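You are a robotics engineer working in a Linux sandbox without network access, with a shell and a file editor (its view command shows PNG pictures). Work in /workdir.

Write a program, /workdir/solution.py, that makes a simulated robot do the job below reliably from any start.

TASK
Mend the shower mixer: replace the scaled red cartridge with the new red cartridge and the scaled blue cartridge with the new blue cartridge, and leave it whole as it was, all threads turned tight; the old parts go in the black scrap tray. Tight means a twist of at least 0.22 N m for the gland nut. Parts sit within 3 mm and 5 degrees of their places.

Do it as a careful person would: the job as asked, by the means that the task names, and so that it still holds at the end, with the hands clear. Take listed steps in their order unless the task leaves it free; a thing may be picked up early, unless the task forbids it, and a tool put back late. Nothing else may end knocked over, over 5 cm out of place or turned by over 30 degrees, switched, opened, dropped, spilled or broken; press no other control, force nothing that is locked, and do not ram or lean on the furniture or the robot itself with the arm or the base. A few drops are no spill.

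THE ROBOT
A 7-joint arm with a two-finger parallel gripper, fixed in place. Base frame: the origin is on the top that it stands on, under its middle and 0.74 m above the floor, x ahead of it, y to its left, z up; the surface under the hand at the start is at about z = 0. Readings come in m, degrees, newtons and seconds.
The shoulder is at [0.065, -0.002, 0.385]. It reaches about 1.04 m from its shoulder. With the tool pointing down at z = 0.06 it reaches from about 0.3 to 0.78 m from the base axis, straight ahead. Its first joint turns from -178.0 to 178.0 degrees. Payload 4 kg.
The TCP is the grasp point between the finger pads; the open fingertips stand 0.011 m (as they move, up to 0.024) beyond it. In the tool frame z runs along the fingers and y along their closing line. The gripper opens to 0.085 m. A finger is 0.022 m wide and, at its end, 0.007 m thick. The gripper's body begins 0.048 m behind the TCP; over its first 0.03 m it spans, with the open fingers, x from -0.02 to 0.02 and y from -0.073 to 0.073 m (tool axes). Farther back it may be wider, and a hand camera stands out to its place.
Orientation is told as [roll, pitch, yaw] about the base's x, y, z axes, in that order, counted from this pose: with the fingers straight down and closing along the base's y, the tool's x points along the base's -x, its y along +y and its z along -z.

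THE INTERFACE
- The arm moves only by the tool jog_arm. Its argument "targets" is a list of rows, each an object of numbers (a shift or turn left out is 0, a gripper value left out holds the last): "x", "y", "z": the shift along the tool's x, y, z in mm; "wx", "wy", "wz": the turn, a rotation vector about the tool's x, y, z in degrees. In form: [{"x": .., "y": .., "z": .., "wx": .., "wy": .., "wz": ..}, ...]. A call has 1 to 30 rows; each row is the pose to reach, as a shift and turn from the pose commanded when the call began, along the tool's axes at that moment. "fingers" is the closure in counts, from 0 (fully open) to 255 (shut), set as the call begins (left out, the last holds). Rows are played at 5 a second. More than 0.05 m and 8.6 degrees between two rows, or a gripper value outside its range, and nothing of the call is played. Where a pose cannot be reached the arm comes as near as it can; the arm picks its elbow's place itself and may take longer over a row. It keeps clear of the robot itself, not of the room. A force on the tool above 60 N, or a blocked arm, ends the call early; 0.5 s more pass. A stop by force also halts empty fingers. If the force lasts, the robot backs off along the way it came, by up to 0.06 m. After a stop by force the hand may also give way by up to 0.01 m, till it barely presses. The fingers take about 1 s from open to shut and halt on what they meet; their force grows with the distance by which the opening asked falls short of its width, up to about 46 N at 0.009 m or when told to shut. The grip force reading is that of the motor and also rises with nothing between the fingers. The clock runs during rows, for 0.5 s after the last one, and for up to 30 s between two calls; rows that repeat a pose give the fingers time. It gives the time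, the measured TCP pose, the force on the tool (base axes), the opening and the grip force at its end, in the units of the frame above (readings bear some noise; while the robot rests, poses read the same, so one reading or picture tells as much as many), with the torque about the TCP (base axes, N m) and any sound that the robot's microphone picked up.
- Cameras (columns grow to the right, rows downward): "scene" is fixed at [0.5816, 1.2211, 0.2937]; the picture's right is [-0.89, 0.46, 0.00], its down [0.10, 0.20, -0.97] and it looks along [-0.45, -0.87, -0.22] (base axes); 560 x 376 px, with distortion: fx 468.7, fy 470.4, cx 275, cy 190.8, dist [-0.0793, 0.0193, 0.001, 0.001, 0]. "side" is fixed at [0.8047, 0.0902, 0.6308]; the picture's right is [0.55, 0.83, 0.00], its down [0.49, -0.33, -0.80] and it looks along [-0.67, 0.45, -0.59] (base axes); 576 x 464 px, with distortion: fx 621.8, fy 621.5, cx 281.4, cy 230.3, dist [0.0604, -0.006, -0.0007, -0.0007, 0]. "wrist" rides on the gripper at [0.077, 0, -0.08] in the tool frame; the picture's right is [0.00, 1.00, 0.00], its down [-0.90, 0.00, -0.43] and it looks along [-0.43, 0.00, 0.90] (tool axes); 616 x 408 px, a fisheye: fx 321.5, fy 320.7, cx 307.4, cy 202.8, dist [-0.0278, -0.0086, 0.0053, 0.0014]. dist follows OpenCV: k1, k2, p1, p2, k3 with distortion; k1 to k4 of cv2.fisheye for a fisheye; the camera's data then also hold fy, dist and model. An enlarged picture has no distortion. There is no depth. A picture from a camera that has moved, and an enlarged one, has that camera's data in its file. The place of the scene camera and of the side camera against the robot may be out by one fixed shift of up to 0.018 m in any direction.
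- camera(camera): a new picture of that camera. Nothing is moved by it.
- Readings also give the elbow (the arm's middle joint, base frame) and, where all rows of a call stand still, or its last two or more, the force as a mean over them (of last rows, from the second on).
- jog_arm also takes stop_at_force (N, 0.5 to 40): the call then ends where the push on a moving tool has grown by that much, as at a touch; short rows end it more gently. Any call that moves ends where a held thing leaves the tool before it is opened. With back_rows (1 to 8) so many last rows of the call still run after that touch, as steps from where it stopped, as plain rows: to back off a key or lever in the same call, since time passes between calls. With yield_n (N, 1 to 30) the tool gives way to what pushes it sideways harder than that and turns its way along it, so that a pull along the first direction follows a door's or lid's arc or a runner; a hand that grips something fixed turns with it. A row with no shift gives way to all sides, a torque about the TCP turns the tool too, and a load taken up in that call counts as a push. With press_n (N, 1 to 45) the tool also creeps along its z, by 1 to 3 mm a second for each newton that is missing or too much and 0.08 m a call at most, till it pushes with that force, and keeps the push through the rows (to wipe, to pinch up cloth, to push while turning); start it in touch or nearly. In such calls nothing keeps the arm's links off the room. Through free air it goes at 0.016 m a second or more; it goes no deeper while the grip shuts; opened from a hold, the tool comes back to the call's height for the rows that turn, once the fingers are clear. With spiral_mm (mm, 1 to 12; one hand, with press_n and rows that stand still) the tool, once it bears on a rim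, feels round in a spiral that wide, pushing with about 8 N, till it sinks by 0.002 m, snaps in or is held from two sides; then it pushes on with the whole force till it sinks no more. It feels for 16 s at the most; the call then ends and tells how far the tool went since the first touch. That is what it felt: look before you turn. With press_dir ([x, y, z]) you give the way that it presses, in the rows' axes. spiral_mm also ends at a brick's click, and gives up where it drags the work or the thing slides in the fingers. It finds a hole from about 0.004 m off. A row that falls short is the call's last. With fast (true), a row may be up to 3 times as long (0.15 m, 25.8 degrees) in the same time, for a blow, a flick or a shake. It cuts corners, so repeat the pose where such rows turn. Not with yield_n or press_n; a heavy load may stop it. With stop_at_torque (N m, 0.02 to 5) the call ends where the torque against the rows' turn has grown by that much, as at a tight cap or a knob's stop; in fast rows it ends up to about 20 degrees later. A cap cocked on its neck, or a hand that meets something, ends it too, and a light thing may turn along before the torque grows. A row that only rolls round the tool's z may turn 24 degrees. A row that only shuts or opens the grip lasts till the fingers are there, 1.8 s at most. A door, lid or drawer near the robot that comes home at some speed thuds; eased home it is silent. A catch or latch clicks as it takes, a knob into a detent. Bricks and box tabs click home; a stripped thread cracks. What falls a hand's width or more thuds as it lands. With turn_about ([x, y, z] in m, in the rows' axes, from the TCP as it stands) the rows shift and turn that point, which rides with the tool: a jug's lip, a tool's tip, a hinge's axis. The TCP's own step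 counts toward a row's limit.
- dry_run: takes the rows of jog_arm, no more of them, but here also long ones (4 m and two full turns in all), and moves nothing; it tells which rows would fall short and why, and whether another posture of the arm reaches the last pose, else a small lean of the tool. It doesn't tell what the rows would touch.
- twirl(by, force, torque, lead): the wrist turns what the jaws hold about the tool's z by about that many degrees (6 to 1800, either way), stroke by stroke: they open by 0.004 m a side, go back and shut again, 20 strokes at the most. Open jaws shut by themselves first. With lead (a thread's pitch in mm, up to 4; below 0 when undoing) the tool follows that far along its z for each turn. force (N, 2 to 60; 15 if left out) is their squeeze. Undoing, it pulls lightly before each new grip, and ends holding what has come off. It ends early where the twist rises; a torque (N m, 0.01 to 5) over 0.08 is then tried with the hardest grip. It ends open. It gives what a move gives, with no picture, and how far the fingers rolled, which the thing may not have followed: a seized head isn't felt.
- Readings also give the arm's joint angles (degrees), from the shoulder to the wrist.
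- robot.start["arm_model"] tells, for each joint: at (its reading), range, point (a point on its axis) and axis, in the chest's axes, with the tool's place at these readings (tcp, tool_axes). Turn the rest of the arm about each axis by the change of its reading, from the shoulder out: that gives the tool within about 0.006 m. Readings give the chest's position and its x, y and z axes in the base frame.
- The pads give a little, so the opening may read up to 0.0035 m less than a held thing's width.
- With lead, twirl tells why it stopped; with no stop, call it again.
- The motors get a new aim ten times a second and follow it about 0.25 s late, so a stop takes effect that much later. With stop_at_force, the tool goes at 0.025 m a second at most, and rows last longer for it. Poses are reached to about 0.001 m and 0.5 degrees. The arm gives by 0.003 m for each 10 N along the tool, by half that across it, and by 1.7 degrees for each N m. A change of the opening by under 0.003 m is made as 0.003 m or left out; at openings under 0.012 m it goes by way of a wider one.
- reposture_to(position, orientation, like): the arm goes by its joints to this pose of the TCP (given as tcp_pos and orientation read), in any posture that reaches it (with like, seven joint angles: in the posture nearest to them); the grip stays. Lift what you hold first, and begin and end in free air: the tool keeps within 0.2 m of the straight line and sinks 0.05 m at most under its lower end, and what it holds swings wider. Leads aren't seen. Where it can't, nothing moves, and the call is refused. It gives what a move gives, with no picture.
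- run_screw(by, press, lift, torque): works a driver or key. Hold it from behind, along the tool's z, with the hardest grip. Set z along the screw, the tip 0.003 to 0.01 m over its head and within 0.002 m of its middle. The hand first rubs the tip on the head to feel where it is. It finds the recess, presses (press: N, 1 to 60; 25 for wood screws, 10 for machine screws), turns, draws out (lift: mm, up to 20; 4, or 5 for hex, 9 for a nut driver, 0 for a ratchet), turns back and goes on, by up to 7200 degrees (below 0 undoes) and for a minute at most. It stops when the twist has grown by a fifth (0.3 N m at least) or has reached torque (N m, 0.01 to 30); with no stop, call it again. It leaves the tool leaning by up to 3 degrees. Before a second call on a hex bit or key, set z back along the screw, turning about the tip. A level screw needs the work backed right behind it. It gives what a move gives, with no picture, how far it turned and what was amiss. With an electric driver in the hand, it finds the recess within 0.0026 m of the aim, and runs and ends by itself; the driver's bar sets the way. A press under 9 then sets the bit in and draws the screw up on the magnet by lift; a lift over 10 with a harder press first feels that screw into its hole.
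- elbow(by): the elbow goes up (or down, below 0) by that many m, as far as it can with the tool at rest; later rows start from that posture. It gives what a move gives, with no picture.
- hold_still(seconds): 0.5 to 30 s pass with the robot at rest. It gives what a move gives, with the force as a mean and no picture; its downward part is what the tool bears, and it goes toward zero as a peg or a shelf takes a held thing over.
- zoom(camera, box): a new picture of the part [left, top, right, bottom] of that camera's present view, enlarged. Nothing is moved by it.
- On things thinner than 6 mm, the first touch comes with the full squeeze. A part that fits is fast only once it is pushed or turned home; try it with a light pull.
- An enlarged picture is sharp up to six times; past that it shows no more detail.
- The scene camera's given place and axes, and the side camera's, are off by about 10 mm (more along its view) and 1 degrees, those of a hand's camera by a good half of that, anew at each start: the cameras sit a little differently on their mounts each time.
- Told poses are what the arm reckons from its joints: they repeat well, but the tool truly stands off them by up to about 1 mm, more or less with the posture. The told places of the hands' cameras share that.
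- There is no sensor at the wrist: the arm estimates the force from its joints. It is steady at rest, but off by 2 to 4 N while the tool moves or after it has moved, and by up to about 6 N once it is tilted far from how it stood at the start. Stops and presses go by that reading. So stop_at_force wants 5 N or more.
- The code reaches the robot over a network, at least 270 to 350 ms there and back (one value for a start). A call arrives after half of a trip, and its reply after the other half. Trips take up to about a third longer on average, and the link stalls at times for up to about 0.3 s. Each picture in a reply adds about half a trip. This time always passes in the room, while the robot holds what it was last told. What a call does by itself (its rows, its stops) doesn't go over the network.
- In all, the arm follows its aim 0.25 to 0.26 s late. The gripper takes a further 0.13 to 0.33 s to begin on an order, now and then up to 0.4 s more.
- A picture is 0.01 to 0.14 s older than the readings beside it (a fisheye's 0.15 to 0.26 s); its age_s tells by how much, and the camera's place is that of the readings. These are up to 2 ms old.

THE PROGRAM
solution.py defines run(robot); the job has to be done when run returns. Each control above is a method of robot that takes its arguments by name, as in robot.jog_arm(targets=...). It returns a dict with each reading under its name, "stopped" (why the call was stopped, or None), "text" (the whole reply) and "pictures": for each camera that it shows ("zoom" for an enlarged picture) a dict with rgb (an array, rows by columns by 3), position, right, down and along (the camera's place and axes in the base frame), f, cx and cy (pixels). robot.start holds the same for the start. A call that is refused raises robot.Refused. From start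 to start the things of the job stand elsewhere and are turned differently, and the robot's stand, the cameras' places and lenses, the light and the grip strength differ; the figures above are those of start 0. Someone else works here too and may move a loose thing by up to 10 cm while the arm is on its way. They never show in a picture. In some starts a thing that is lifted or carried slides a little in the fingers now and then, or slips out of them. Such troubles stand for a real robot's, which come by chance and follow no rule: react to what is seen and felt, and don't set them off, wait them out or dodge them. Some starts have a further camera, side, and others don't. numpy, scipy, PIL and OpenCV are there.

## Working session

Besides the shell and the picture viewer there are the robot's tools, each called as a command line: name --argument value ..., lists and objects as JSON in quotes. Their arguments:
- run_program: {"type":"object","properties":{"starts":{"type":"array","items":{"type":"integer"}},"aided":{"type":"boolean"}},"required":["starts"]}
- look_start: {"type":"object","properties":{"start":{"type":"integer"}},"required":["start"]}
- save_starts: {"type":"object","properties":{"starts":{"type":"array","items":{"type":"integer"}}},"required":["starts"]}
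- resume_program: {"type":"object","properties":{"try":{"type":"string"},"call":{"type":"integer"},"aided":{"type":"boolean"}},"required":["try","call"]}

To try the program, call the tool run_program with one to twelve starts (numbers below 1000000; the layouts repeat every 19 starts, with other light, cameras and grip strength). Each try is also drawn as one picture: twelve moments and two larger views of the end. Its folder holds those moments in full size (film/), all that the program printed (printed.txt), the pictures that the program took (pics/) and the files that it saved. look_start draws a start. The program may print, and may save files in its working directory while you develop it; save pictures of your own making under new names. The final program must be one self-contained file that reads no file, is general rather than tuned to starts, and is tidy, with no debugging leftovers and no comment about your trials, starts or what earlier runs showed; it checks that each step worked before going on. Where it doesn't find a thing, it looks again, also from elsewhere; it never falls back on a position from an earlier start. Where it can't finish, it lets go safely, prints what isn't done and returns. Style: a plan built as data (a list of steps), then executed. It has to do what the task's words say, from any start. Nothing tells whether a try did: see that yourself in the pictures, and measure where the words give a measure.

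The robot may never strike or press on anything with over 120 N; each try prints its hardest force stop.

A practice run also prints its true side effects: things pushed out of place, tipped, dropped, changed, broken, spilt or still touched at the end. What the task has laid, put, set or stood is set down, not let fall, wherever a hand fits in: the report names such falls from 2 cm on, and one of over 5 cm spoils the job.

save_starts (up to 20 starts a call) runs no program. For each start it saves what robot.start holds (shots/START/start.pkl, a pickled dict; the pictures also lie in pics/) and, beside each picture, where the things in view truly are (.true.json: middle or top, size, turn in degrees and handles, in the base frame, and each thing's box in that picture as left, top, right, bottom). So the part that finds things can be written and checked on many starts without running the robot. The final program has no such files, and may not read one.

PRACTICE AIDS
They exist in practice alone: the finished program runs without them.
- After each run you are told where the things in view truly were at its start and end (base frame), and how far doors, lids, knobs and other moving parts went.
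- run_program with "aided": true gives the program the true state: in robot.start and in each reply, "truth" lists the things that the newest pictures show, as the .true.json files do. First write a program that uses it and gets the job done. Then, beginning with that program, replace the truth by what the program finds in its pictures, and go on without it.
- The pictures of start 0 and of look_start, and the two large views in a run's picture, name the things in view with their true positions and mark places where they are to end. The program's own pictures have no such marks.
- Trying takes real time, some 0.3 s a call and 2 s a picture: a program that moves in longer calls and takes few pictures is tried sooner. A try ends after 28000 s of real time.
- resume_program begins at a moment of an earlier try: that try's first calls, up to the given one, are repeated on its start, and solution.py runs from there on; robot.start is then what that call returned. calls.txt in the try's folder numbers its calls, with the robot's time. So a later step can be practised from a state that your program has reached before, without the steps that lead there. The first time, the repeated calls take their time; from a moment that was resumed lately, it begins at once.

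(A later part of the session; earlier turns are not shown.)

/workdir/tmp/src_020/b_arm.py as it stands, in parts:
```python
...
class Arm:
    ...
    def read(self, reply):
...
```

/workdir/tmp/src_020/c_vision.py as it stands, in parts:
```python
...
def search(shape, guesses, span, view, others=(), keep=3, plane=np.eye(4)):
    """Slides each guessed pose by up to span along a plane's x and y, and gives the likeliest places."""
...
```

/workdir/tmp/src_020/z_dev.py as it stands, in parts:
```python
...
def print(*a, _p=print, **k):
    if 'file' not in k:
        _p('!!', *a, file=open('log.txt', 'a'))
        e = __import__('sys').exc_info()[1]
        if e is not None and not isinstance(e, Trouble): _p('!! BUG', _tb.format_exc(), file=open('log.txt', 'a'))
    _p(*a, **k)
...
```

run_program --starts '[700,701,702,703,704,705,706,707,708,709,710,711]'

```text
start 700: the program ran to its end; ended at 1280 s after 450 calls; force stops 0; side effects: none; picture: runs/022_start700/film.png
truly, at the start (base frame, m): shower mixer body middle [0.393, 0.473, 0.03], turned -177.0 degrees; new red cartridge middle [0.637, 0.434, 0.043], turned -44.0 degrees; new blue cartridge middle [0.585, 0.563, 0.043], turned 60.0 degrees; cover plate middle [0.393, 0.473, 0.076], turned -177.0 degrees; gland nut middle [0.443, 0.475, 0.06], turned -177.0 degrees; red topped handle middle [0.443, 0.475, 0.101], turned -177.0 degrees; gland nut middle [0.343, 0.471, 0.06], turned -177.0 degrees; blue topped handle middle [0.343, 0.471, 0.101], turned -177.0 degrees; black scrap tray top [0.15, 0.421, 0.004], turned -174.0 degrees; mixer leaflet middle [0.391, 0.096, 0.133], turned 169.0 degrees; scrap tray middle [0.15, 0.421, 0.014], turned -174.0 degrees
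truly, at the end (base frame, m): shower mixer body middle [0.393, 0.473, 0.03], turned -178.0 degrees; new red cartridge middle [0.443, 0.475, 0.075], turned 44.0 degrees; new blue cartridge middle [0.343, 0.471, 0.075], turned 46.0 degrees; cover plate middle [0.393, 0.473, 0.076], turned -178.0 degrees; gland nut middle [0.443, 0.475, 0.06], turned -54.0 degrees; red topped handle middle [0.443, 0.475, 0.101], turned -178.0 degrees; gland nut middle [0.343, 0.471, 0.06], turned -26.0 degrees; blue topped handle middle [0.343, 0.471, 0.101], turned -177.0 degrees; scaled red cartridge middle [0.173, 0.424, 0.039], turned -154.0 degrees; scaled blue cartridge middle [0.126, 0.419, 0.039], turned -151.0 degrees; black scrap tray top [0.15, 0.422, 0.004], turned -174.0 degrees; scrap tray middle [0.15, 0.422, 0.014], turned -174.0 degrees; mixer leaflet middle [0.391, 0.096, 0.133], turned 169.0 degrees
truly, parts that move: iron heat dial turns from 0 (shut) to 270 (open) degrees: 0 at the start, 0 to 0 on the way, 0 at the end; brown carton back bottom flap turns from 90 (shut) to 0 (open) degrees: 0 at the start, 0 to 0 on the way, 0 at the end; brown carton right bottom flap turns from 90 (shut) to 0 (open) degrees: -0 at the start, -0 to -0 on the way, -0 at the end; brown carton right wall turns from 90 (shut) to 0 (open) degrees: 2 at the start, 2 to 2 on the way, 2 at the end; brown carton left bottom flap turns from 90 (shut) to 0 (open) degrees: 0 at the start, 0 to 0 on the way, 0 at the end; brown carton left top flap turns from 90 (shut) to 0 (open) degrees: 0 at the start, 0 to 0 on the way, 0 at the end
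fit new red cartridge: the load slipped
fit new red cartridge: something is in the way of the new red cartridge
fit new red cartridge: the load slipped
fit new red cartridge: the load slipped
fit red gland nut: the load slipped
The mixer is mended.

start 701: the program ran to its end; ended at 1058 s after 376 calls; force stops 0; side effects: none; picture: runs/022_start701/film.png
truly, at the start (base frame, m): shower mixer body middle [0.314, 0.521, 0.03], turned 64.0 degrees; new red cartridge middle [0.402, 0.187, 0.043], turned 153.0 degrees; new blue cartridge middle [0.411, 0.266, 0.043], turned 86.0 degrees; cover plate middle [0.314, 0.521, 0.076], turned 64.0 degrees; gland nut middle [0.292, 0.476, 0.06], turned 64.0 degrees; red topped handle middle [0.292, 0.476, 0.101], turned 64.0 degrees; gland nut middle [0.336, 0.566, 0.06], turned 64.0 degrees; blue topped handle middle [0.336, 0.566, 0.101], turned 64.0 degrees; black scrap tray top [0.378, 0.781, 0.004], turned 96.0 degrees; cartridge board middle [0.405, 0.213, 0.01], turned 65.0 degrees
truly, at the end (base frame, m): shower mixer body middle [0.313, 0.521, 0.03], turned 64.0 degrees; new red cartridge middle [0.292, 0.477, 0.075], turned -173.0 degrees; new blue cartridge middle [0.335, 0.567, 0.075], turned 106.0 degrees; cover plate middle [0.313, 0.522, 0.076], turned 64.0 degrees; gland nut middle [0.292, 0.476, 0.06], turned 8.0 degrees; red topped handle middle [0.292, 0.476, 0.101], turned 57.0 degrees; gland nut middle [0.335, 0.566, 0.06], turned 7.0 degrees; blue topped handle middle [0.335, 0.566, 0.101], turned 67.0 degrees; scaled red cartridge middle [0.38, 0.757, 0.039], turned 15.0 degrees; scaled blue cartridge middle [0.376, 0.801, 0.039], turned 49.0 degrees; black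 scrap tray top [0.378, 0.781, 0.004], turned 96.0 degrees; mixer leaflet middle [0.045, 0.53, 0.133], turned 98.0 degrees; cartridge board middle [0.405, 0.213, 0.01], turned 65.0 degrees
remove cover plate: the load slipped
fit cover plate: the load slipped
The mixer is mended.

start 702: the program ran to its end; ended at 942 s after 351 calls; force stops 0; side effects: none; picture: runs/022_start702/film.png
truly, at the start (base frame, m): shower mixer body middle [0.482, 0.525, 0.03], turned 70.0 degrees; new red cartridge middle [0.554, 0.156, 0.043], turned -113.0 degrees; new blue cartridge middle [0.58, 0.234, 0.035], turned 132.0 degrees; cover plate middle [0.482, 0.525, 0.076], turned 70.0 degrees; gland nut middle [0.464, 0.478, 0.06], turned 70.0 degrees; red topped handle middle [0.464, 0.478, 0.101], turned 70.0 degrees; gland nut middle [0.499, 0.572, 0.06], turned 70.0 degrees; blue topped handle middle [0.499, 0.572, 0.101], turned 70.0 degrees; black scrap tray top [0.396, 0.764, 0.004], turned 61.0 degrees; cartridge board middle [0.417, 0.211, 0.01], turned 89.0 degrees
truly, at the end (base frame, m): shower mixer body middle [0.481, 0.525, 0.03], turned 70.0 degrees; new red cartridge middle [0.464, 0.478, 0.075], turned -73.0 degrees; new blue cartridge middle [0.499, 0.572, 0.075], turned 159.0 degrees; cover plate middle [0.481, 0.526, 0.076], turned 69.0 degrees; gland nut middle [0.464, 0.478, 0.06], turned -168.0 degrees; red topped handle middle [0.464, 0.478, 0.101], turned 70.0 degrees; gland nut middle [0.499, 0.572, 0.06], turned -152.0 degrees; blue topped handle middle [0.499, 0.572, 0.101], turned 88.0 degrees; scaled red cartridge middle [0.383, 0.74, 0.039], turned 120.0 degrees; scaled blue cartridge middle [0.406,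 0.781, 0.039], turned 120.0 degrees; black scrap tray top [0.396, 0.764, 0.004], turned 61.0 degrees; cartridge board middle [0.417, 0.211, 0.01], turned 89.0 degrees
truly, parts that move: brown carton back bottom flap turns from 90 (shut) to 0 (open) degrees: 0 at the start, 0 to 0 on the way, 0 at the end; brown carton front bottom flap turns from 90 (shut) to 0 (open) degrees: 0 at the start, 0 to 0 on the way, 0 at the end; brown carton left bottom flap turns from 90 (shut) to 0 (open) degrees: 0 at the start, 0 to 0 on the way, 0 at the end
fit blue handle: the load slipped
The mixer is mended.

start 703: the program ran to its end; ended at 983 s after 363 calls; force stops 0; side effects: none; picture: runs/022_start703/film.png
truly, at the start (base frame, m): shower mixer body middle [0.2, 0.532, 0.03], turned 113.0 degrees; new red cartridge middle [0.293, 0.158, 0.043], turned -48.0 degrees; new blue cartridge middle [0.274, 0.277, 0.043], turned 155.0 degrees; cover plate middle [0.2, 0.532, 0.076], turned 113.0 degrees; gland nut middle [0.22, 0.486, 0.06], turned 113.0 degrees; red topped handle middle [0.22, 0.486, 0.101], turned 113.0 degrees; gland nut middle [0.181, 0.578, 0.06], turned 113.0 degrees; blue topped handle middle [0.181, 0.578, 0.101], turned 113.0 degrees; black scrap tray top [0.269, 0.758, 0.004], turned 109.0 degrees; mixer leaflet middle [-0.071, 0.587, 0.133], turned 101.0 degrees; cartridge board middle [0.255, 0.239, 0.01], turned 77.0 degrees
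truly, at the end (base frame, m): shower mixer body middle [0.199, 0.532, 0.03], turned 113.0 degrees; new red cartridge middle [0.218, 0.486, 0.075], turned 0.0 degrees; new blue cartridge middle [0.179, 0.578, 0.075], turned 177.0 degrees; cover plate middle [0.198, 0.532, 0.076], turned 113.0 degrees; gland nut middle [0.218, 0.486, 0.06], turned -109.0 degrees; red topped handle middle [0.218, 0.486, 0.101], turned 113.0 degrees; gland nut middle [0.18, 0.578, 0.06], turned -93.0 degrees; blue topped handle middle [0.18, 0.578, 0.101], turned 113.0 degrees; scaled red cartridge middle [0.277, 0.735, 0.039], turned 150.0 degrees; scaled blue cartridge middle [0.261, 0.778, 0.039], turned 90.0 degrees; black scrap tray top [0.269, 0.758, 0.004], turned 109.0 degrees; mixer leaflet middle [-0.071, 0.587, 0.133], turned 101.0 degrees; cartridge board middle [0.255, 0.239, 0.01], turned 77.0 degrees
fit red gland nut: the fingers missed the red gland nut
The mixer is mended.

start 704: the program ran to its end; ended at 979 s after 366 calls; force stops 0; side effects: none; picture: runs/022_start704/film.png
truly, at the start (base frame, m): shower mixer body middle [0.556, 0.469, 0.03], turned 87.0 degrees; new red cartridge middle [0.462, 0.177, 0.043], turned 105.0 degrees; new blue cartridge middle [0.394, 0.213, 0.043], turned -71.0 degrees; cover plate middle [0.556, 0.469, 0.076], turned 87.0 degrees; gland nut middle [0.553, 0.419, 0.06], turned 87.0 degrees; red topped handle middle [0.553, 0.419, 0.101], turned 87.0 degrees; gland nut middle [0.559, 0.519, 0.06], turned 87.0 degrees; blue topped handle middle [0.559, 0.519, 0.101], turned 87.0 degrees; black scrap tray top [0.464, 0.715, 0.004], turned 77.0 degrees; mixer leaflet middle [0.062, 0.512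, 0.133], turned 82.0 degrees
truly, at the end (base frame, m): shower mixer body middle [0.556, 0.469, 0.03], turned 86.0 degrees; new red cartridge middle [0.553, 0.419, 0.075], turned 117.0 degrees; new blue cartridge middle [0.56, 0.519, 0.075], turned 15.0 degrees; cover plate middle [0.556, 0.469, 0.076], turned 87.0 degrees; red topped handle middle [0.553, 0.419, 0.101], turned 86.0 degrees; blue topped handle middle [0.559, 0.519, 0.101], turned 86.0 degrees; scaled red cartridge middle [0.457, 0.687, 0.039], turned 134.0 degrees; scaled blue cartridge middle [0.502, 0.711, 0.016], turned -7.0 degrees; black scrap tray top [0.464, 0.715, 0.004], turned 77.0 degrees; cartridge board middle [0.394, 0.167, 0.01], turned 95.0 degrees
fit cover plate: the fingers missed the cover plate
The mixer is mended.

start 705: the program ran to its end; ended at 920 s after 347 calls; force stops 0; side effects: none; picture: runs/022_start705/film.png
truly, at the start (base frame, m): shower mixer body middle [0.461, 0.45, 0.03], turned -149.0 degrees; new red cartridge middle [0.781, 0.445, 0.043], turned -24.0 degrees; new blue cartridge middle [0.683, 0.376, 0.043], turned 147.0 degrees; cover plate middle [0.461, 0.45, 0.076], turned -149.0 degrees; gland nut middle [0.504, 0.476, 0.06], turned -149.0 degrees; red topped handle middle [0.504, 0.476, 0.101], turned -149.0 degrees; gland nut middle [0.418, 0.424, 0.06], turned -149.0 degrees; blue topped handle middle [0.418, 0.424, 0.101], turned -149.0 degrees; black scrap tray top [0.228, 0.408, 0.004], turned -152.0 degrees; mixer leaflet middle [0.365, 0.008, 0.133], turned -170.0 degrees; scrap tray middle [0.228, 0.408, 0.014], turned -152.0 degrees; cartridge board middle [0.72, 0.38, 0.01], turned -180.0 degrees
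truly, at the end (base frame, m): shower mixer body middle [0.459, 0.449, 0.03], turned -148.0 degrees; new red cartridge middle [0.502, 0.475, 0.075], turned 20.0 degrees; new blue cartridge middle [0.417, 0.423, 0.075], turned -177.0 degrees; cover plate middle [0.459, 0.45, 0.076], turned -149.0 degrees; gland nut middle [0.502, 0.476, 0.06], turned -26.0 degrees; red topped handle middle [0.502, 0.476, 0.101], turned -149.0 degrees; gland nut middle [0.417, 0.423, 0.06], turned -11.0 degrees; blue topped handle middle [0.417, 0.423, 0.101], turned -149.0 degrees; scaled red cartridge middle [0.251, 0.421, 0.039], turned -140.0 degrees; scaled blue cartridge middle [0.207, 0.396, 0.039], turned -115.0 degrees; black scrap tray top [0.228, 0.408, 0.004], turned -152.0 degrees; scrap tray middle [0.228, 0.408, 0.014], turned -152.0 degrees
truly, parts that move: brown carton back bottom flap turns from 90 (shut) to 0 (open) degrees: 0 at the start, 0 to 0 on the way, 0 at the end; brown carton left bottom flap turns from 90 (shut) to 0 (open) degrees: 0 at the start, 0 to 0 on the way, 0 at the end; brown carton front bottom flap turns from 90 (shut) to 0 (open) degrees: 0 at the start, 0 to 0 on the way, 0 at the end
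remove red gland nut: the load slipped
The mixer is mended.

start 706: the program ran to its end; ended at 912 s after 344 calls; force stops 0; side effects: none; picture: runs/022_start706/film.png
truly, at the start (base frame, m): shower mixer body middle [0.232, 0.524, 0.03], turned 80.0 degrees; new red cartridge middle [0.319, 0.18, 0.043], turned -97.0 degrees; new blue cartridge middle [0.461, 0.323, 0.011], turned 100.0 degrees; cover plate middle [0.232, 0.524, 0.076], turned 80.0 degrees; gland nut middle [0.224, 0.474, 0.06], turned 80.0 degrees; red topped handle middle [0.224, 0.474, 0.101], turned 80.0 degrees; gland nut middle [0.241, 0.573, 0.06], turned 80.0 degrees; blue topped handle middle [0.241, 0.573, 0.101], turned 80.0 degrees; black scrap tray top [0.24, 0.792, 0.004], turned 69.0 degrees; mixer leaflet middle [-0.058, 0.565, 0.133], turned 76.0 degrees; iron middle [-0.52, 0.309, 0.196], turned -180.0 degrees
truly, at the end (base frame, m): shower mixer body middle [0.233, 0.523, 0.03], turned 80.0 degrees; new red cartridge middle [0.224, 0.474, 0.075], turned -63.0 degrees; new blue cartridge middle [0.241, 0.572, 0.075], turned 74.0 degrees; cover plate middle [0.233, 0.523, 0.076], turned 80.0 degrees; gland nut middle [0.224, 0.474, 0.06], turned -128.0 degrees; red topped handle middle [0.224, 0.474, 0.101], turned 79.0 degrees; gland nut middle [0.242, 0.572, 0.06], turned -112.0 degrees; blue topped handle middle [0.242, 0.572, 0.101], turned 80.0 degrees; scaled red cartridge middle [0.229, 0.766, 0.039], turned 136.0 degrees; scaled blue cartridge middle [0.247, 0.813, 0.039], turned 135.0 degrees; black scrap tray top [0.24, 0.792, 0.004], turned 69.0 degrees; mixer leaflet middle [-0.058, 0.565, 0.133], turned 76.0 degrees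; cartridge board middle [0.26, 0.204, 0.01], turned 97.0 degrees
truly, parts that move: brown carton back wall turns from 90 (shut) to 0 (open) degrees: 178 at the start, 178 to 178 on the way, 178 at the end; brown carton right wall turns from 90 (shut) to 0 (open) degrees: 2 at the start, 2 to 2 on the way, 2 at the end; brown carton back bottom flap turns from 90 (shut) to 0 (open) degrees: 0 at the start, 0 to 0 on the way, 0 at the end; brown carton right bottom flap turns from 90 (shut) to 0 (open) degrees: -0 at the start, -0 to -0 on the way, -0 at the end; brown carton left bottom flap turns from 90 (shut) to 0 (open) degrees: 0 at the start, 0 to 0 on the way, 0 at the end; brown carton front bottom flap turns from 90 (shut) to 0 (open) degrees: 0 at the start, 0 to 0 on the way, 0 at the end; brown carton left wall turns from 90 (shut) to 0 (open) degrees: 2 at the start, 2 to 2 on the way, 2 at the end
The mixer is mended.

start 707: the program ran to its end; ended at 833 s after 320 calls; force stops 0; side effects: none; picture: runs/022_start707/film.png
truly, at the start (base frame, m): shower mixer body middle [0.588, 0.11, 0.03], turned -177.0 degrees; new red cartridge middle [0.888, -0.033, 0.043], turned -58.0 degrees; new blue cartridge middle [0.841, 0.011, 0.043], turned -120.0 degrees; cover plate middle [0.588, 0.11, 0.076], turned -177.0 degrees; gland nut middle [0.638, 0.113, 0.06], turned -177.0 degrees; red topped handle middle [0.638, 0.113, 0.101], turned -177.0 degrees; gland nut middle [0.538, 0.107, 0.06], turned -177.0 degrees; blue topped handle middle [0.538, 0.107, 0.101], turned -177.0 degrees; black scrap tray top [0.378, 0.215, 0.004], turned 145.0 degrees; mixer leaflet middle [0.5, -0.176, 0.133], turned 127.0 degrees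; scrap tray middle [0.378, 0.215, 0.014], turned 145.0 degrees
truly, at the end (base frame, m): shower mixer body middle [0.588, 0.111, 0.03], turned -177.0 degrees; new red cartridge middle [0.638, 0.114, 0.075], turned -86.0 degrees; new blue cartridge middle [0.538, 0.109, 0.075], turned -147.0 degrees; cover plate middle [0.588, 0.11, 0.076], turned -177.0 degrees; gland nut middle [0.637, 0.114, 0.06], turned -22.0 degrees; red topped handle middle [0.637, 0.114, 0.101], turned -177.0 degrees; gland nut middle [0.538, 0.108, 0.06], turned -23.0 degrees; blue topped handle middle [0.538, 0.108, 0.101], turned -177.0 degrees; scaled red cartridge middle [0.399, 0.201, 0.039], turned -150.0 degrees; scaled blue cartridge middle [0.358, 0.23, 0.039], turned -150.0 degrees; black scrap tray top [0.378, 0.215, 0.004], turned 145.0 degrees; mixer leaflet middle [0.5, -0.176, 0.133], turned 127.0 degrees; scrap tray middle [0.378, 0.215, 0.014], turned 145.0 degrees
truly, parts that move: brown carton back bottom flap turns from 90 (shut) to 0 (open) degrees: 0 at the start, 0 to 0 on the way, 0 at the end; brown carton right bottom flap turns from 90 (shut) to 0 (open) degrees: -0 at the start, -0 to -0 on the way, -0 at the end; brown carton front bottom flap turns from 90 (shut) to 0 (open) degrees: 0 at the start, 0 to 0 on the way, 0 at the end; brown carton left bottom flap turns from 90 (shut) to 0 (open) degrees: 0 at the start, 0 to 0 on the way, 0 at the end
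The mixer is mended.

start 708: the program ran to its end; ended at 1088 s after 389 calls; force stops 0; side effects: none; picture: runs/022_start708/film.png
truly, at the start (base frame, m): shower mixer body middle [0.368, 0.478, 0.03], turned 118.0 degrees; new red cartridge middle [0.489, 0.148, 0.043], turned 119.0 degrees; new blue cartridge middle [0.522, 0.253, 0.043], turned -89.0 degrees; cover plate middle [0.368, 0.478, 0.076], turned 118.0 degrees; gland nut middle [0.392, 0.434, 0.06], turned 118.0 degrees; red topped handle middle [0.392, 0.434, 0.101], turned 118.0 degrees; gland nut middle [0.345, 0.522, 0.06], turned 118.0 degrees; blue topped handle middle [0.345, 0.522, 0.101], turned 118.0 degrees; black scrap tray top [0.415, 0.713, 0.004], turned 119.0 degrees; cartridge board middle [0.412, 0.167, 0.01], turned 85.0 degrees
truly, at the end (base frame, m): shower mixer body middle [0.366, 0.476, 0.03], turned 118.0 degrees; new red cartridge middle [0.389, 0.433, 0.075], turned 147.0 degrees; new blue cartridge middle [0.342, 0.521, 0.075], turned -52.0 degrees; cover plate middle [0.365, 0.477, 0.076], turned 118.0 degrees; gland nut middle [0.389, 0.432, 0.06], turned -14.0 degrees; red topped handle middle [0.389, 0.432, 0.101], turned 118.0 degrees; gland nut middle [0.342, 0.521, 0.06], turned -104.0 degrees; blue topped handle middle [0.342, 0.521, 0.101], turned 118.0 degrees; scaled red cartridge middle [0.427, 0.693, 0.039], turned 169.0 degrees; scaled blue cartridge middle [0.401, 0.737, 0.039], turned -150.0 degrees; black scrap tray top [0.415, 0.714, 0.004], turned 119.0 degrees; mixer leaflet middle [0.021, 0.587, 0.133], turned 93.0 degrees; cartridge board middle [0.412, 0.167, 0.01], turned 85.0 degrees
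truly, parts that move: brown carton back bottom flap turns from 90 (shut) to 0 (open) degrees: 0 at the start, 0 to 0 on the way, 0 at the end; brown carton right bottom flap turns from 90 (shut) to 0 (open) degrees: -0 at the start, -0 to -0 on the way, -0 at the end; brown carton front bottom flap turns from 90 (shut) to 0 (open) degrees: 0 at the start, 0 to 0 on the way, 0 at the end; brown carton left bottom flap turns from 90 (shut) to 0 (open) degrees: 0 at the start, 0 to 0 on the way, 0 at the end
remove red gland nut: the load slipped
fit cover plate: the load slipped
The mixer is mended.

start 709: the program ran to its end; ended at 884 s after 334 calls; force stops 0; side effects: none; picture: runs/022_start709/film.png
truly, at the start (base frame, m): shower mixer body middle [0.414, 0.533, 0.03], turned 36.0 degrees; new red cartridge middle [0.521, 0.165, 0.043], turned -132.0 degrees; new blue cartridge middle [0.537, 0.267, 0.043], turned 98.0 degrees; cover plate middle [0.414, 0.533, 0.076], turned 36.0 degrees; gland nut middle [0.374, 0.504, 0.06], turned 36.0 degrees; red topped handle middle [0.374, 0.504, 0.101], turned 36.0 degrees; gland nut middle [0.455, 0.562, 0.06], turned 36.0 degrees; blue topped handle middle [0.455, 0.562, 0.101], turned 36.0 degrees; black scrap tray top [0.389, 0.775, 0.004], turned 85.0 degrees; mixer leaflet middle [0.062, 0.553, 0.133], turned 101.0 degrees; cartridge board middle [0.41, 0.196, 0.01], turned 97.0 degrees
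truly, at the end (base frame, m): shower mixer body middle [0.415, 0.532, 0.03], turned 35.0 degrees; new red cartridge middle [0.374, 0.504, 0.075], turned -97.0 degrees; new blue cartridge middle [0.456, 0.561, 0.075], turned 118.0 degrees; cover plate middle [0.415, 0.533, 0.076], turned 35.0 degrees; gland nut middle [0.374, 0.503, 0.06], turned -172.0 degrees; red topped handle middle [0.374, 0.503, 0.101], turned 35.0 degrees; gland nut middle [0.455, 0.561, 0.06], turned -172.0 degrees; blue topped handle middle [0.455, 0.561, 0.101], turned 35.0 degrees; scaled red cartridge middle [0.387, 0.747, 0.039], turned 90.0 degrees; scaled blue cartridge middle [0.392, 0.796, 0.039], turned 91.0 degrees; black scrap tray top [0.389, 0.775, 0.004], turned 85.0 degrees; mixer leaflet middle [0.062, 0.553, 0.133], turned 101.0 degrees; cartridge board middle [0.41, 0.196, 0.01], turned 97.0 degrees
The mixer is mended.

start 710: the program ran to its end; ended at 923 s after 339 calls; force stops 0; side effects: none; picture: runs/022_start710/film.png
truly, at the start (base frame, m): shower mixer body middle [0.339, 0.412, 0.03], turned 75.0 degrees; new red cartridge middle [0.346, 0.109, 0.043], turned 165.0 degrees; new blue cartridge middle [0.289, 0.174, 0.043], turned -67.0 degrees; cover plate middle [0.339, 0.412, 0.076], turned 75.0 degrees; red topped handle middle [0.326, 0.364, 0.101], turned 75.0 degrees; blue topped handle middle [0.352, 0.461, 0.101], turned 75.0 degrees; black scrap tray top [0.282, 0.661, 0.004], turned 71.0 degrees; cartridge board middle [0.32, 0.134, 0.01], turned 88.0 degrees
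truly, at the end (base frame, m): shower mixer body middle [0.339, 0.413, 0.03], turned 75.0 degrees; new red cartridge middle [0.326, 0.364, 0.075], turned -166.0 degrees; new blue cartridge middle [0.352, 0.461, 0.075], turned -53.0 degrees; cover plate middle [0.339, 0.413, 0.076], turned 75.0 degrees; red topped handle middle [0.326, 0.364, 0.101], turned 75.0 degrees; blue topped handle middle [0.352, 0.461, 0.101], turned 75.0 degrees; scaled red cartridge middle [0.275, 0.637, 0.039], turned 90.0 degrees; scaled blue cartridge middle [0.287, 0.68, 0.039], turned 106.0 degrees; black scrap tray top [0.282, 0.661, 0.004], turned 71.0 degrees; scrap tray middle [0.282, 0.661, 0.014], turned 71.0 degrees
fit red gland nut: something is in the way of the red gland nut
The mixer is mended.

start 711: the program ran to its end; ended at 860 s after 329 calls; force stops 0; side effects: none; picture: runs/022_start711/film.png
truly, at the start (base frame, m): shower mixer body middle [0.614, 0.018, 0.03], turned 123.0 degrees; new red cartridge middle [0.869, -0.191, 0.043], turned -154.0 degrees; new blue cartridge middle [0.85, -0.12, 0.043], turned -124.0 degrees; cover plate middle [0.614, 0.018, 0.076], turned 123.0 degrees; gland nut middle [0.641, -0.024, 0.06], turned 123.0 degrees; red topped handle middle [0.641, -0.024, 0.101], turned 123.0 degrees; gland nut middle [0.587, 0.06, 0.06], turned 123.0 degrees; blue topped handle middle [0.587, 0.06, 0.101], turned 123.0 degrees; black scrap tray top [0.465, 0.205, 0.004], turned 118.0 degrees; scrap tray middle [0.465, 0.205, 0.014], turned 118.0 degrees; mixer leaflet middle [0.384, -0.141, 0.133], turned 138.0 degrees
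truly, at the end (base frame, m): shower mixer body middle [0.613, 0.018, 0.03], turned 123.0 degrees; new red cartridge middle [0.641, -0.024, 0.075], turned -106.0 degrees; new blue cartridge middle [0.586, 0.06, 0.075], turned -165.0 degrees; cover plate middle [0.614, 0.017, 0.076], turned 123.0 degrees; gland nut middle [0.64, -0.024, 0.06], turned -98.0 degrees; red topped handle middle [0.64, -0.024, 0.101], turned 123.0 degrees; gland nut middle [0.586, 0.059, 0.06], turned -82.0 degrees; blue topped handle middle [0.586, 0.059, 0.101], turned 123.0 degrees; scaled red cartridge middle [0.479, 0.182, 0.039], turned 150.0 degrees; scaled blue cartridge middle [0.454, 0.226, 0.039], turned 135.0 degrees; black scrap tray top [0.465, 0.205, 0.004], turned 118.0 degrees; mixer leaflet middle [0.384, -0.141, 0.133], turned 138.0 degrees; scrap tray middle [0.465, 0.205, 0.014], turned 118.0 degrees
The mixer is mended.
```

```bash
cd /workdir; cat > tmp/tq.py <<'E'
import sys,re,numpy as np
for d in sys.argv[1:]:
    L=open(d+'/log.txt').read().split('\n'); out=[]; cur=None
    for l in L:
        if l.startswith('=='):
            if cur: out.append(cur)
            cur=[] if l.startswith('== tighten') else None
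        elif cur is not None and l.startswith('  roll'):
            m=re.search(r'roll #\d+ (\S+) -> (\w+).*Tz(\S+)',l); cur.append((float(m[1]),m[2],float(m[3])))
    print(d[-3:],[(round(float(np.median([t for b,s,t in c if b>10 and s=='False'])),2),[t for b,s,t in c if b==1.5]) for c in out], 'heard',sorted(set(l.split('heard')[1].strip() for l in L if l.startswith('    heard'))), L[-2], 'BUG' in ''.join(L))
E
python3 tmp/tq.py runs/022_start7*
```

```text
700 [(0.15, [0.57, 0.32, 0.42, 0.61, 0.81]), (0.14, [0.43, 0.43, 0.56, 0.86])] heard ['pop', 'snap', 'thud'] END 1280.0 5662 False
701 [(-0.03, [0.23, 0.39, 0.58]), (-0.03, [0.33, 0.38, 0.39, 0.52])] heard ['pop', 'snap', 'thud'] END 1058.2 4962 False
702 [(-0.05, [0.23, 0.59, 0.53]), (-0.07, [0.22, 0.56, 0.46])] heard ['pop', 'snap'] END 941.8 4511 False
703 [(-0.03, [0.44, 0.54]), (-0.08, [0.27, 0.24, 0.58, 0.46])] heard ['pop', 'snap'] END 982.8 4717 False
704 [(-0.08, [0.21, 0.21, 0.21, 0.2, 0.21, 0.11, 0.07, 0.0, 0.03, -0.01, 0.02, 0.5, 0.6]), (0.04, [0.23, 0.26, 0.71, 0.66])] heard ['pop', 'snap'] END 979.2 4786 False
705 [(0.12, [0.43, 0.47, 0.43, 0.67, 0.52]), (0.15, [0.39, 0.5, 0.61])] heard ['pop', 'snap', 'thud'] END 919.7 4580 False
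706 [(0.04, [0.3, 0.15, 0.58, 0.46]), (-0.01, [0.36, 0.61, 0.59])] heard ['pop', 'snap'] END 911.6 4346 False
707 [(0.01, [0.51, 0.64]), (0.04, [0.59, 0.7])] heard ['pop', 'snap'] END 832.9 4006 False
708 [(0.02, [0.33, 0.18, 0.65, 0.77]), (0.08, [0.28, 0.47, 0.39])] heard ['pop', 'snap', 'thud'] END 1088.2 5112 False
709 [(-0.13, [0.15, 0.45, 0.46]), (-0.12, [0.23, 0.24, 0.39, 0.39])] heard ['pop', 'snap'] END 883.5 4358 False
710 [(0.1, [0.57, 0.69]), (0.08, [0.33, 0.76, 0.67])] heard ['pop', 'snap'] END 922.4 4368 False
711 [(0.04, [0.47, 0.56]), (0.11, [0.57, 0.52])] heard ['pop', 'snap'] END 859.5 4093 False
```

```bash
cd /workdir; for s in 703 704 710; do echo "--- $s"; grep -n -B12 -A14 '^!! fit' runs/022_start$s/log.txt | cut -c1-175; done
```

```text
--- 703
99-    in_hand #109 new red cartridge: s0.72 w0.32 n60 [200.1, 460.7, 144.2] y38.0 t0.7 d[-0.3, -1.4, -0.7] r[-0.8, 0.4, -0.0]  cpu0
100-  feel #111 [218.8, 487.1, 127.1] -> False p[218.9, 486.8, 127.2] roll-19 lean0.7 F[0.1, 1.1, -1.5] Tz-0.02 gap0.012
101-  feel #112 [218.8, 487.1, 96.1] -> True p[218.7, 486.4, 119.7] roll-19 lean0.6 F[-2.0, 0.4, -0.7] Tz-0.04 gap0.012
102-  SPIRAL t: 327.3 tcp_pos: [0.2184, 0.4867, 0.1024] orientation: [0.1, 1.1, -127.2] force: [0.5, -3.9, 8.1] mean force: [-1.05, -2.26, 7.78] torque: [-0.44, -0.03, 0.01] f
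103-  feel #114 [218.4, 486.7, 96.1] -> True p[218.2, 486.8, 102.4] roll-20 lean1.2 F[0.8, -0.3, 0.4] Tz0.02 gap0.012
104-  look #118 t333.7 p[217.0, 487.0, 169.0] roll-19 lean1
105-    track #118 mixer: s0.80 w0.50 n835 [198.8, 532.0, -0.3] y113.1 t0.0 d[-0.0, -0.0, -0.2] r[-0.0, -0.1, -0.0]  cpu0
106-    settle #118 new red cartridge: s0.76 w0.46 n139 [218.1, 486.1, 39.5] y38.1 t0.0 d[-0.3, 0.0, -0.2] r[0.0, 0.0, 0.0]  cpu0
107-== fit red gland nut #118 t333.7 real1529
108-  look #120 t337.4 p[432.0, 548.0, 168.0] roll-11 lean0
109-    track #120 red gland nut: s0.81 w0.51 n153 [432.2, 547.6, 0.3] y134.8 t0.0 d[0.2, -0.4, 0.1] r[-0.0, -0.0, -0.6]  cpu0
110-  feel #121 [432.2, 547.6, 25.3] -> False p[431.6, 546.8, 25.0] roll-11 lean0.2 F[-0.4, 1.9, 0.9] Tz0.05 gap0.0548
111:!! fit red gland nut: the fingers missed the red gland nut
112-  feel #124 [432.2, 547.6, 168.5] -> False p[431.7, 547.4, 168.1] roll-11 lean0.2 F[-1.0, 1.2, -1.5] Tz-0.1 gap0.0
113-  look #126 t357.0 p[432.0, 547.0, 168.0] roll-71 lean0
114-    track #126 red gland nut: s0.07 w-0.10 n153 [419.1, 545.8, 0.0] y134.0 t0.0 d[-13.1, -1.8, -0.2] r[0.0, -0.0, -0.8]  cpu0
115-  look #129 t362.0 p[433.0, 548.0, 200.0] roll-110 lean0
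116-  look #132 t368.4 p[432.0, 548.0, 200.0] roll-0 lean0
117-  look #135 t374.2 p[432.0, 548.0, 200.0] roll110 lean0
118-    settle #135 red gland nut: s0.35 w0.05 n151 [216.6, 486.2, 49.2] y106.8 t0.0   cpu1
119-    pin_down #135 red gland nut: s0.88 w1.75 n448 [466.2, 617.0, -0.4] y13.6 t0.0   cpu21
120-  EXAMINED red gland nut s0.88 w1.75 n448 [466.2, 617.0, -0.4] y13.6 t0.0 []
121-  look #137 t398.1 p[465.0, 618.0, 170.0] roll50 lean10
122-    track #137 red gland nut: s0.66 w0.36 n153 [466.7, 617.4, 0.2] y15.3 t0.0 d[0.6, 0.4, 0.7] r[-0.0, 0.0, 1.7]  cpu0
123-  feel #138 [466.7, 617.4, 33.9] -> False p[466.9, 616.8, 33.8] roll52 lean10.1 F[-0.9, 1.7, 0.0] Tz-0.02 gap0.0552
124-  feel #140 [466.7, 617.4, 178.6] -> False p[467.2, 617.3, 179.2] roll52 lean10.1 F[-0.7, 1.6, -2.4] Tz-0.01 gap0.0388
125-  look #142 t415.9 p[448.0, 516.0, 178.0] roll40 lean10
--- 704
228-  roll #271 90 -> True p[559.1, 518.5, 74.1] roll-73 lean0.2 F[0.0, 1.5, 3.0] Tz-0.34 gap0.0387
229-  roll #272 1.5 -> False p[559.1, 518.5, 74.1] roll-74 lean0.2 F[-0.4, 1.0, 3.5] Tz0.23 gap0.0387
230-  roll #273 1.5 -> False p[559.1, 518.5, 74.1] roll-75 lean0.2 F[-2.0, 0.4, 2.0] Tz0.26 gap0.0387
231-  roll #274 1.5 -> False p[559.1, 518.5, 74.0] roll-76 lean0.1 F[2.5, 0.7, 0.3] Tz0.71 gap0.0393
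232-  roll #275 1.5 -> False p[559.1, 518.5, 74.0] roll-77 lean0.1 F[-1.0, 0.6, 3.1] Tz0.66 gap0.0393
233-  look #279 t765.7 p[559.0, 518.0, 168.0] roll-79 lean0
234-    track #279 mixer: s0.78 w0.48 n873 [555.7, 467.9, -0.1] y86.3 t0.0 d[-0.2, -0.0, -0.2] r[0.0, -0.0, 0.0]  cpu0
235-    settle #279 blue gland nut: s0.85 w0.55 n135 [558.9, 517.7, 49.5] y-61.1 t0.0 d[0.3, -0.2, 0.1] r[-0.0, -0.0, -4.0]  cpu1
236-== fit cover plate #279 t765.7 real3860
237-  look #281 t770.7 p[418.0, 474.0, 168.0] roll37 lean0
238-    track #281 cover plate: s0.97 w0.67 n252 [417.2, 473.5, 0.2] y89.8 t0.0 d[-0.1, 0.5, 0.0] r[-0.0, 0.0, -0.2]  cpu0
239-  feel #283 [417.2, 473.5, 22.2] -> False p[418.2, 474.2, 24.4] roll37 lean0.6 F[1.1, 0.9, 5.8] Tz0.12 gap0.0728
240:!! fit cover plate: the fingers missed the cover plate
241-  look #288 t786.9 p[417.0, 453.0, 168.0] roll38 lean0
242-    track #288 cover plate: s0.08 w-0.10 n237 [425.4, 478.7, 0.0] y88.0 t0.0 d[8.3, 5.2, -0.2] r[-0.0, 0.0, -1.9]  cpu0
243-  look #291 t793.3 p[418.0, 474.0, 250.0] roll110 lean0
244-  look #294 t799.0 p[417.0, 473.0, 250.0] roll0 lean0
245-  look #297 t804.8 p[418.0, 474.0, 250.0] roll-110 lean0
246-    settle #297 cover plate: s0.34 w0.13 n661 [555.7, 467.7, 70.6] y-93.8 t0.2   cpu0
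247-    pin_down #297 cover plate: s0.90 w1.81 n786 [453.4, 527.7, -0.3] y82.4 t0.0   cpu29
248-  EXAMINED cover plate s0.90 w1.81 n786 [453.4, 527.7, -0.3] y82.4 t0.0 []
249-  look #299 t838.8 p[451.0, 509.0, 168.0] roll30 lean0
250-    track #299 cover plate: s0.95 w0.65 n252 [452.8, 527.7, 0.2] y82.4 t0.0 d[-0.5, 0.0, 0.5] r[0.0, -0.0, -0.1]  cpu0
251-  look #301 t841.0 p[452.0, 527.0, 168.0] roll29 lean0
252-    track #301 cover plate: s0.96 w0.66 n252 [452.6, 527.6, 0.1] y82.4 t0.0 d[-0.2, -0.2, -0.1] r[0.0, 0.0, 0.0]  cpu0
253-  feel #303 [452.6, 527.5, 22.2] -> False p[452.6, 527.6, 21.8] roll29 lean0.1 F[0.7, 2.4, 1.8] Tz0.06 gap0.0724
254-  feel #305 [452.6, 527.5, 168.5] -> False p[453.2, 527.5, 169.0] roll29 lean0.1 F[0.6, 1.9, -1.7] Tz-0.15 gap0.056
--- 710
97-  look #108 t296.3 p[296.0, 364.0, 206.0] roll-57 lean0
98-    track #108 mixer: s0.86 w0.56 n685 [338.5, 411.5, -0.3] y74.7 t0.0 d[0.2, -0.3, -0.3] r[-0.0, 0.0, 0.1]  cpu0
99-    in_hand #109 new red cartridge: s0.68 w0.30 n62 [294.8, 363.1, 145.5] y29.5 t1.4 d[-0.3, -1.1, 0.9] r[-0.2, 1.1, 0.0]  cpu0
100-  feel #111 [325.0, 364.2, 124.1] -> False p[325.1, 364.2, 123.9] roll-55 lean1.2 F[-0.2, 0.5, 0.7] Tz0.12 gap0.012
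101-  feel #112 [325.0, 364.2, 93.1] -> True p[325.5, 363.7, 101.6] roll-55 lean1.2 F[-0.4, -0.2, 0.6] Tz0.08 gap0.012
102-  look #116 t312.4 p[325.0, 364.0, 168.0] roll-55 lean1
103-    track #116 mixer: s0.81 w0.51 n828 [338.5, 411.9, -0.1] y74.7 t0.0 d[-0.1, 0.4, 0.3] r[0.0, 0.0, 0.0]  cpu0
104-    settle #116 new red cartridge: s0.76 w0.46 n139 [325.6, 363.7, 40.0] y29.7 t0.0 d[0.3, 0.0, 0.1] r[-0.0, -0.0, 0.0]  cpu0
105-== fit red gland nut #116 t312.4 real1404
106-  look #118 t315.6 p[432.0, 308.0, 168.0] roll-40 lean0
107-    track #118 red gland nut: s0.86 w0.56 n153 [432.6, 307.6, 0.3] y90.2 t0.0 d[0.4, -0.1, 0.1] r[-0.0, -0.0, 0.4]  cpu0
108-  feel #119 [432.6, 307.6, 25.3] -> True p[432.4, 307.9, 41.4] roll-39 lean0.1 F[0.2, -1.1, 0.7] Tz0.1 gap0.0552
109:!! fit red gland nut: something is in the way of the red gland nut
110-  feel #121 [432.6, 307.6, 168.5] -> False p[432.9, 307.9, 168.6] roll-39 lean0.1 F[-0.7, 0.3, -0.8] Tz-0.1 gap0.0552
111-  look #123 t332.7 p[433.0, 308.0, 168.0] roll21 lean0
112-    track #123 red gland nut: s0.14 w-0.10 n153 [433.7, 309.5, -0.0] y92.8 t0.0 d[1.0, 1.9, -0.3] r[0.0, -0.0, 2.6]  cpu0
113-  look #126 t338.3 p[432.0, 308.0, 200.0] roll110 lean0
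114-  look #128 t341.9 p[433.0, 308.0, 200.0] roll0 lean0
115-  look #131 t348.3 p[433.0, 308.0, 200.0] roll-110 lean0
116-    settle #131 red gland nut: s0.35 w0.17 n382 [325.0, 364.1, 49.2] y49.9 t0.1   cpu1
117-    pin_down #131 red gland nut: s0.87 w1.71 n481 [458.5, 346.0, -0.4] y29.6 t0.0   cpu30
118-  EXAMINED red gland nut s0.87 w1.71 n481 [458.5, 346.0, -0.4] y29.6 t0.0 []
119-  look #133 t381.3 p[459.0, 345.0, 168.0] roll-42 lean0
120-    track #133 red gland nut: s0.87 w0.57 n153 [458.7, 346.0, 0.2] y29.8 t0.0 d[0.2, -0.1, 0.6] r[0.0, -0.0, 0.2]  cpu0
121-  feel #134 [458.7, 346.0, 25.2] -> False p[459.2, 345.9, 25.5] roll-41 lean0.2 F[0.2, 1.3, 0.4] Tz0.01 gap0.0552
122-  feel #136 [458.7, 346.0, 170.3] -> False p[458.5, 346.4, 170.9] roll-41 lean0.2 F[-0.9, 0.4, -4.1] Tz0.06 gap0.0389
123-  look #138 t400.4 p[296.0, 356.0, 170.0] roll-42 lean0
```

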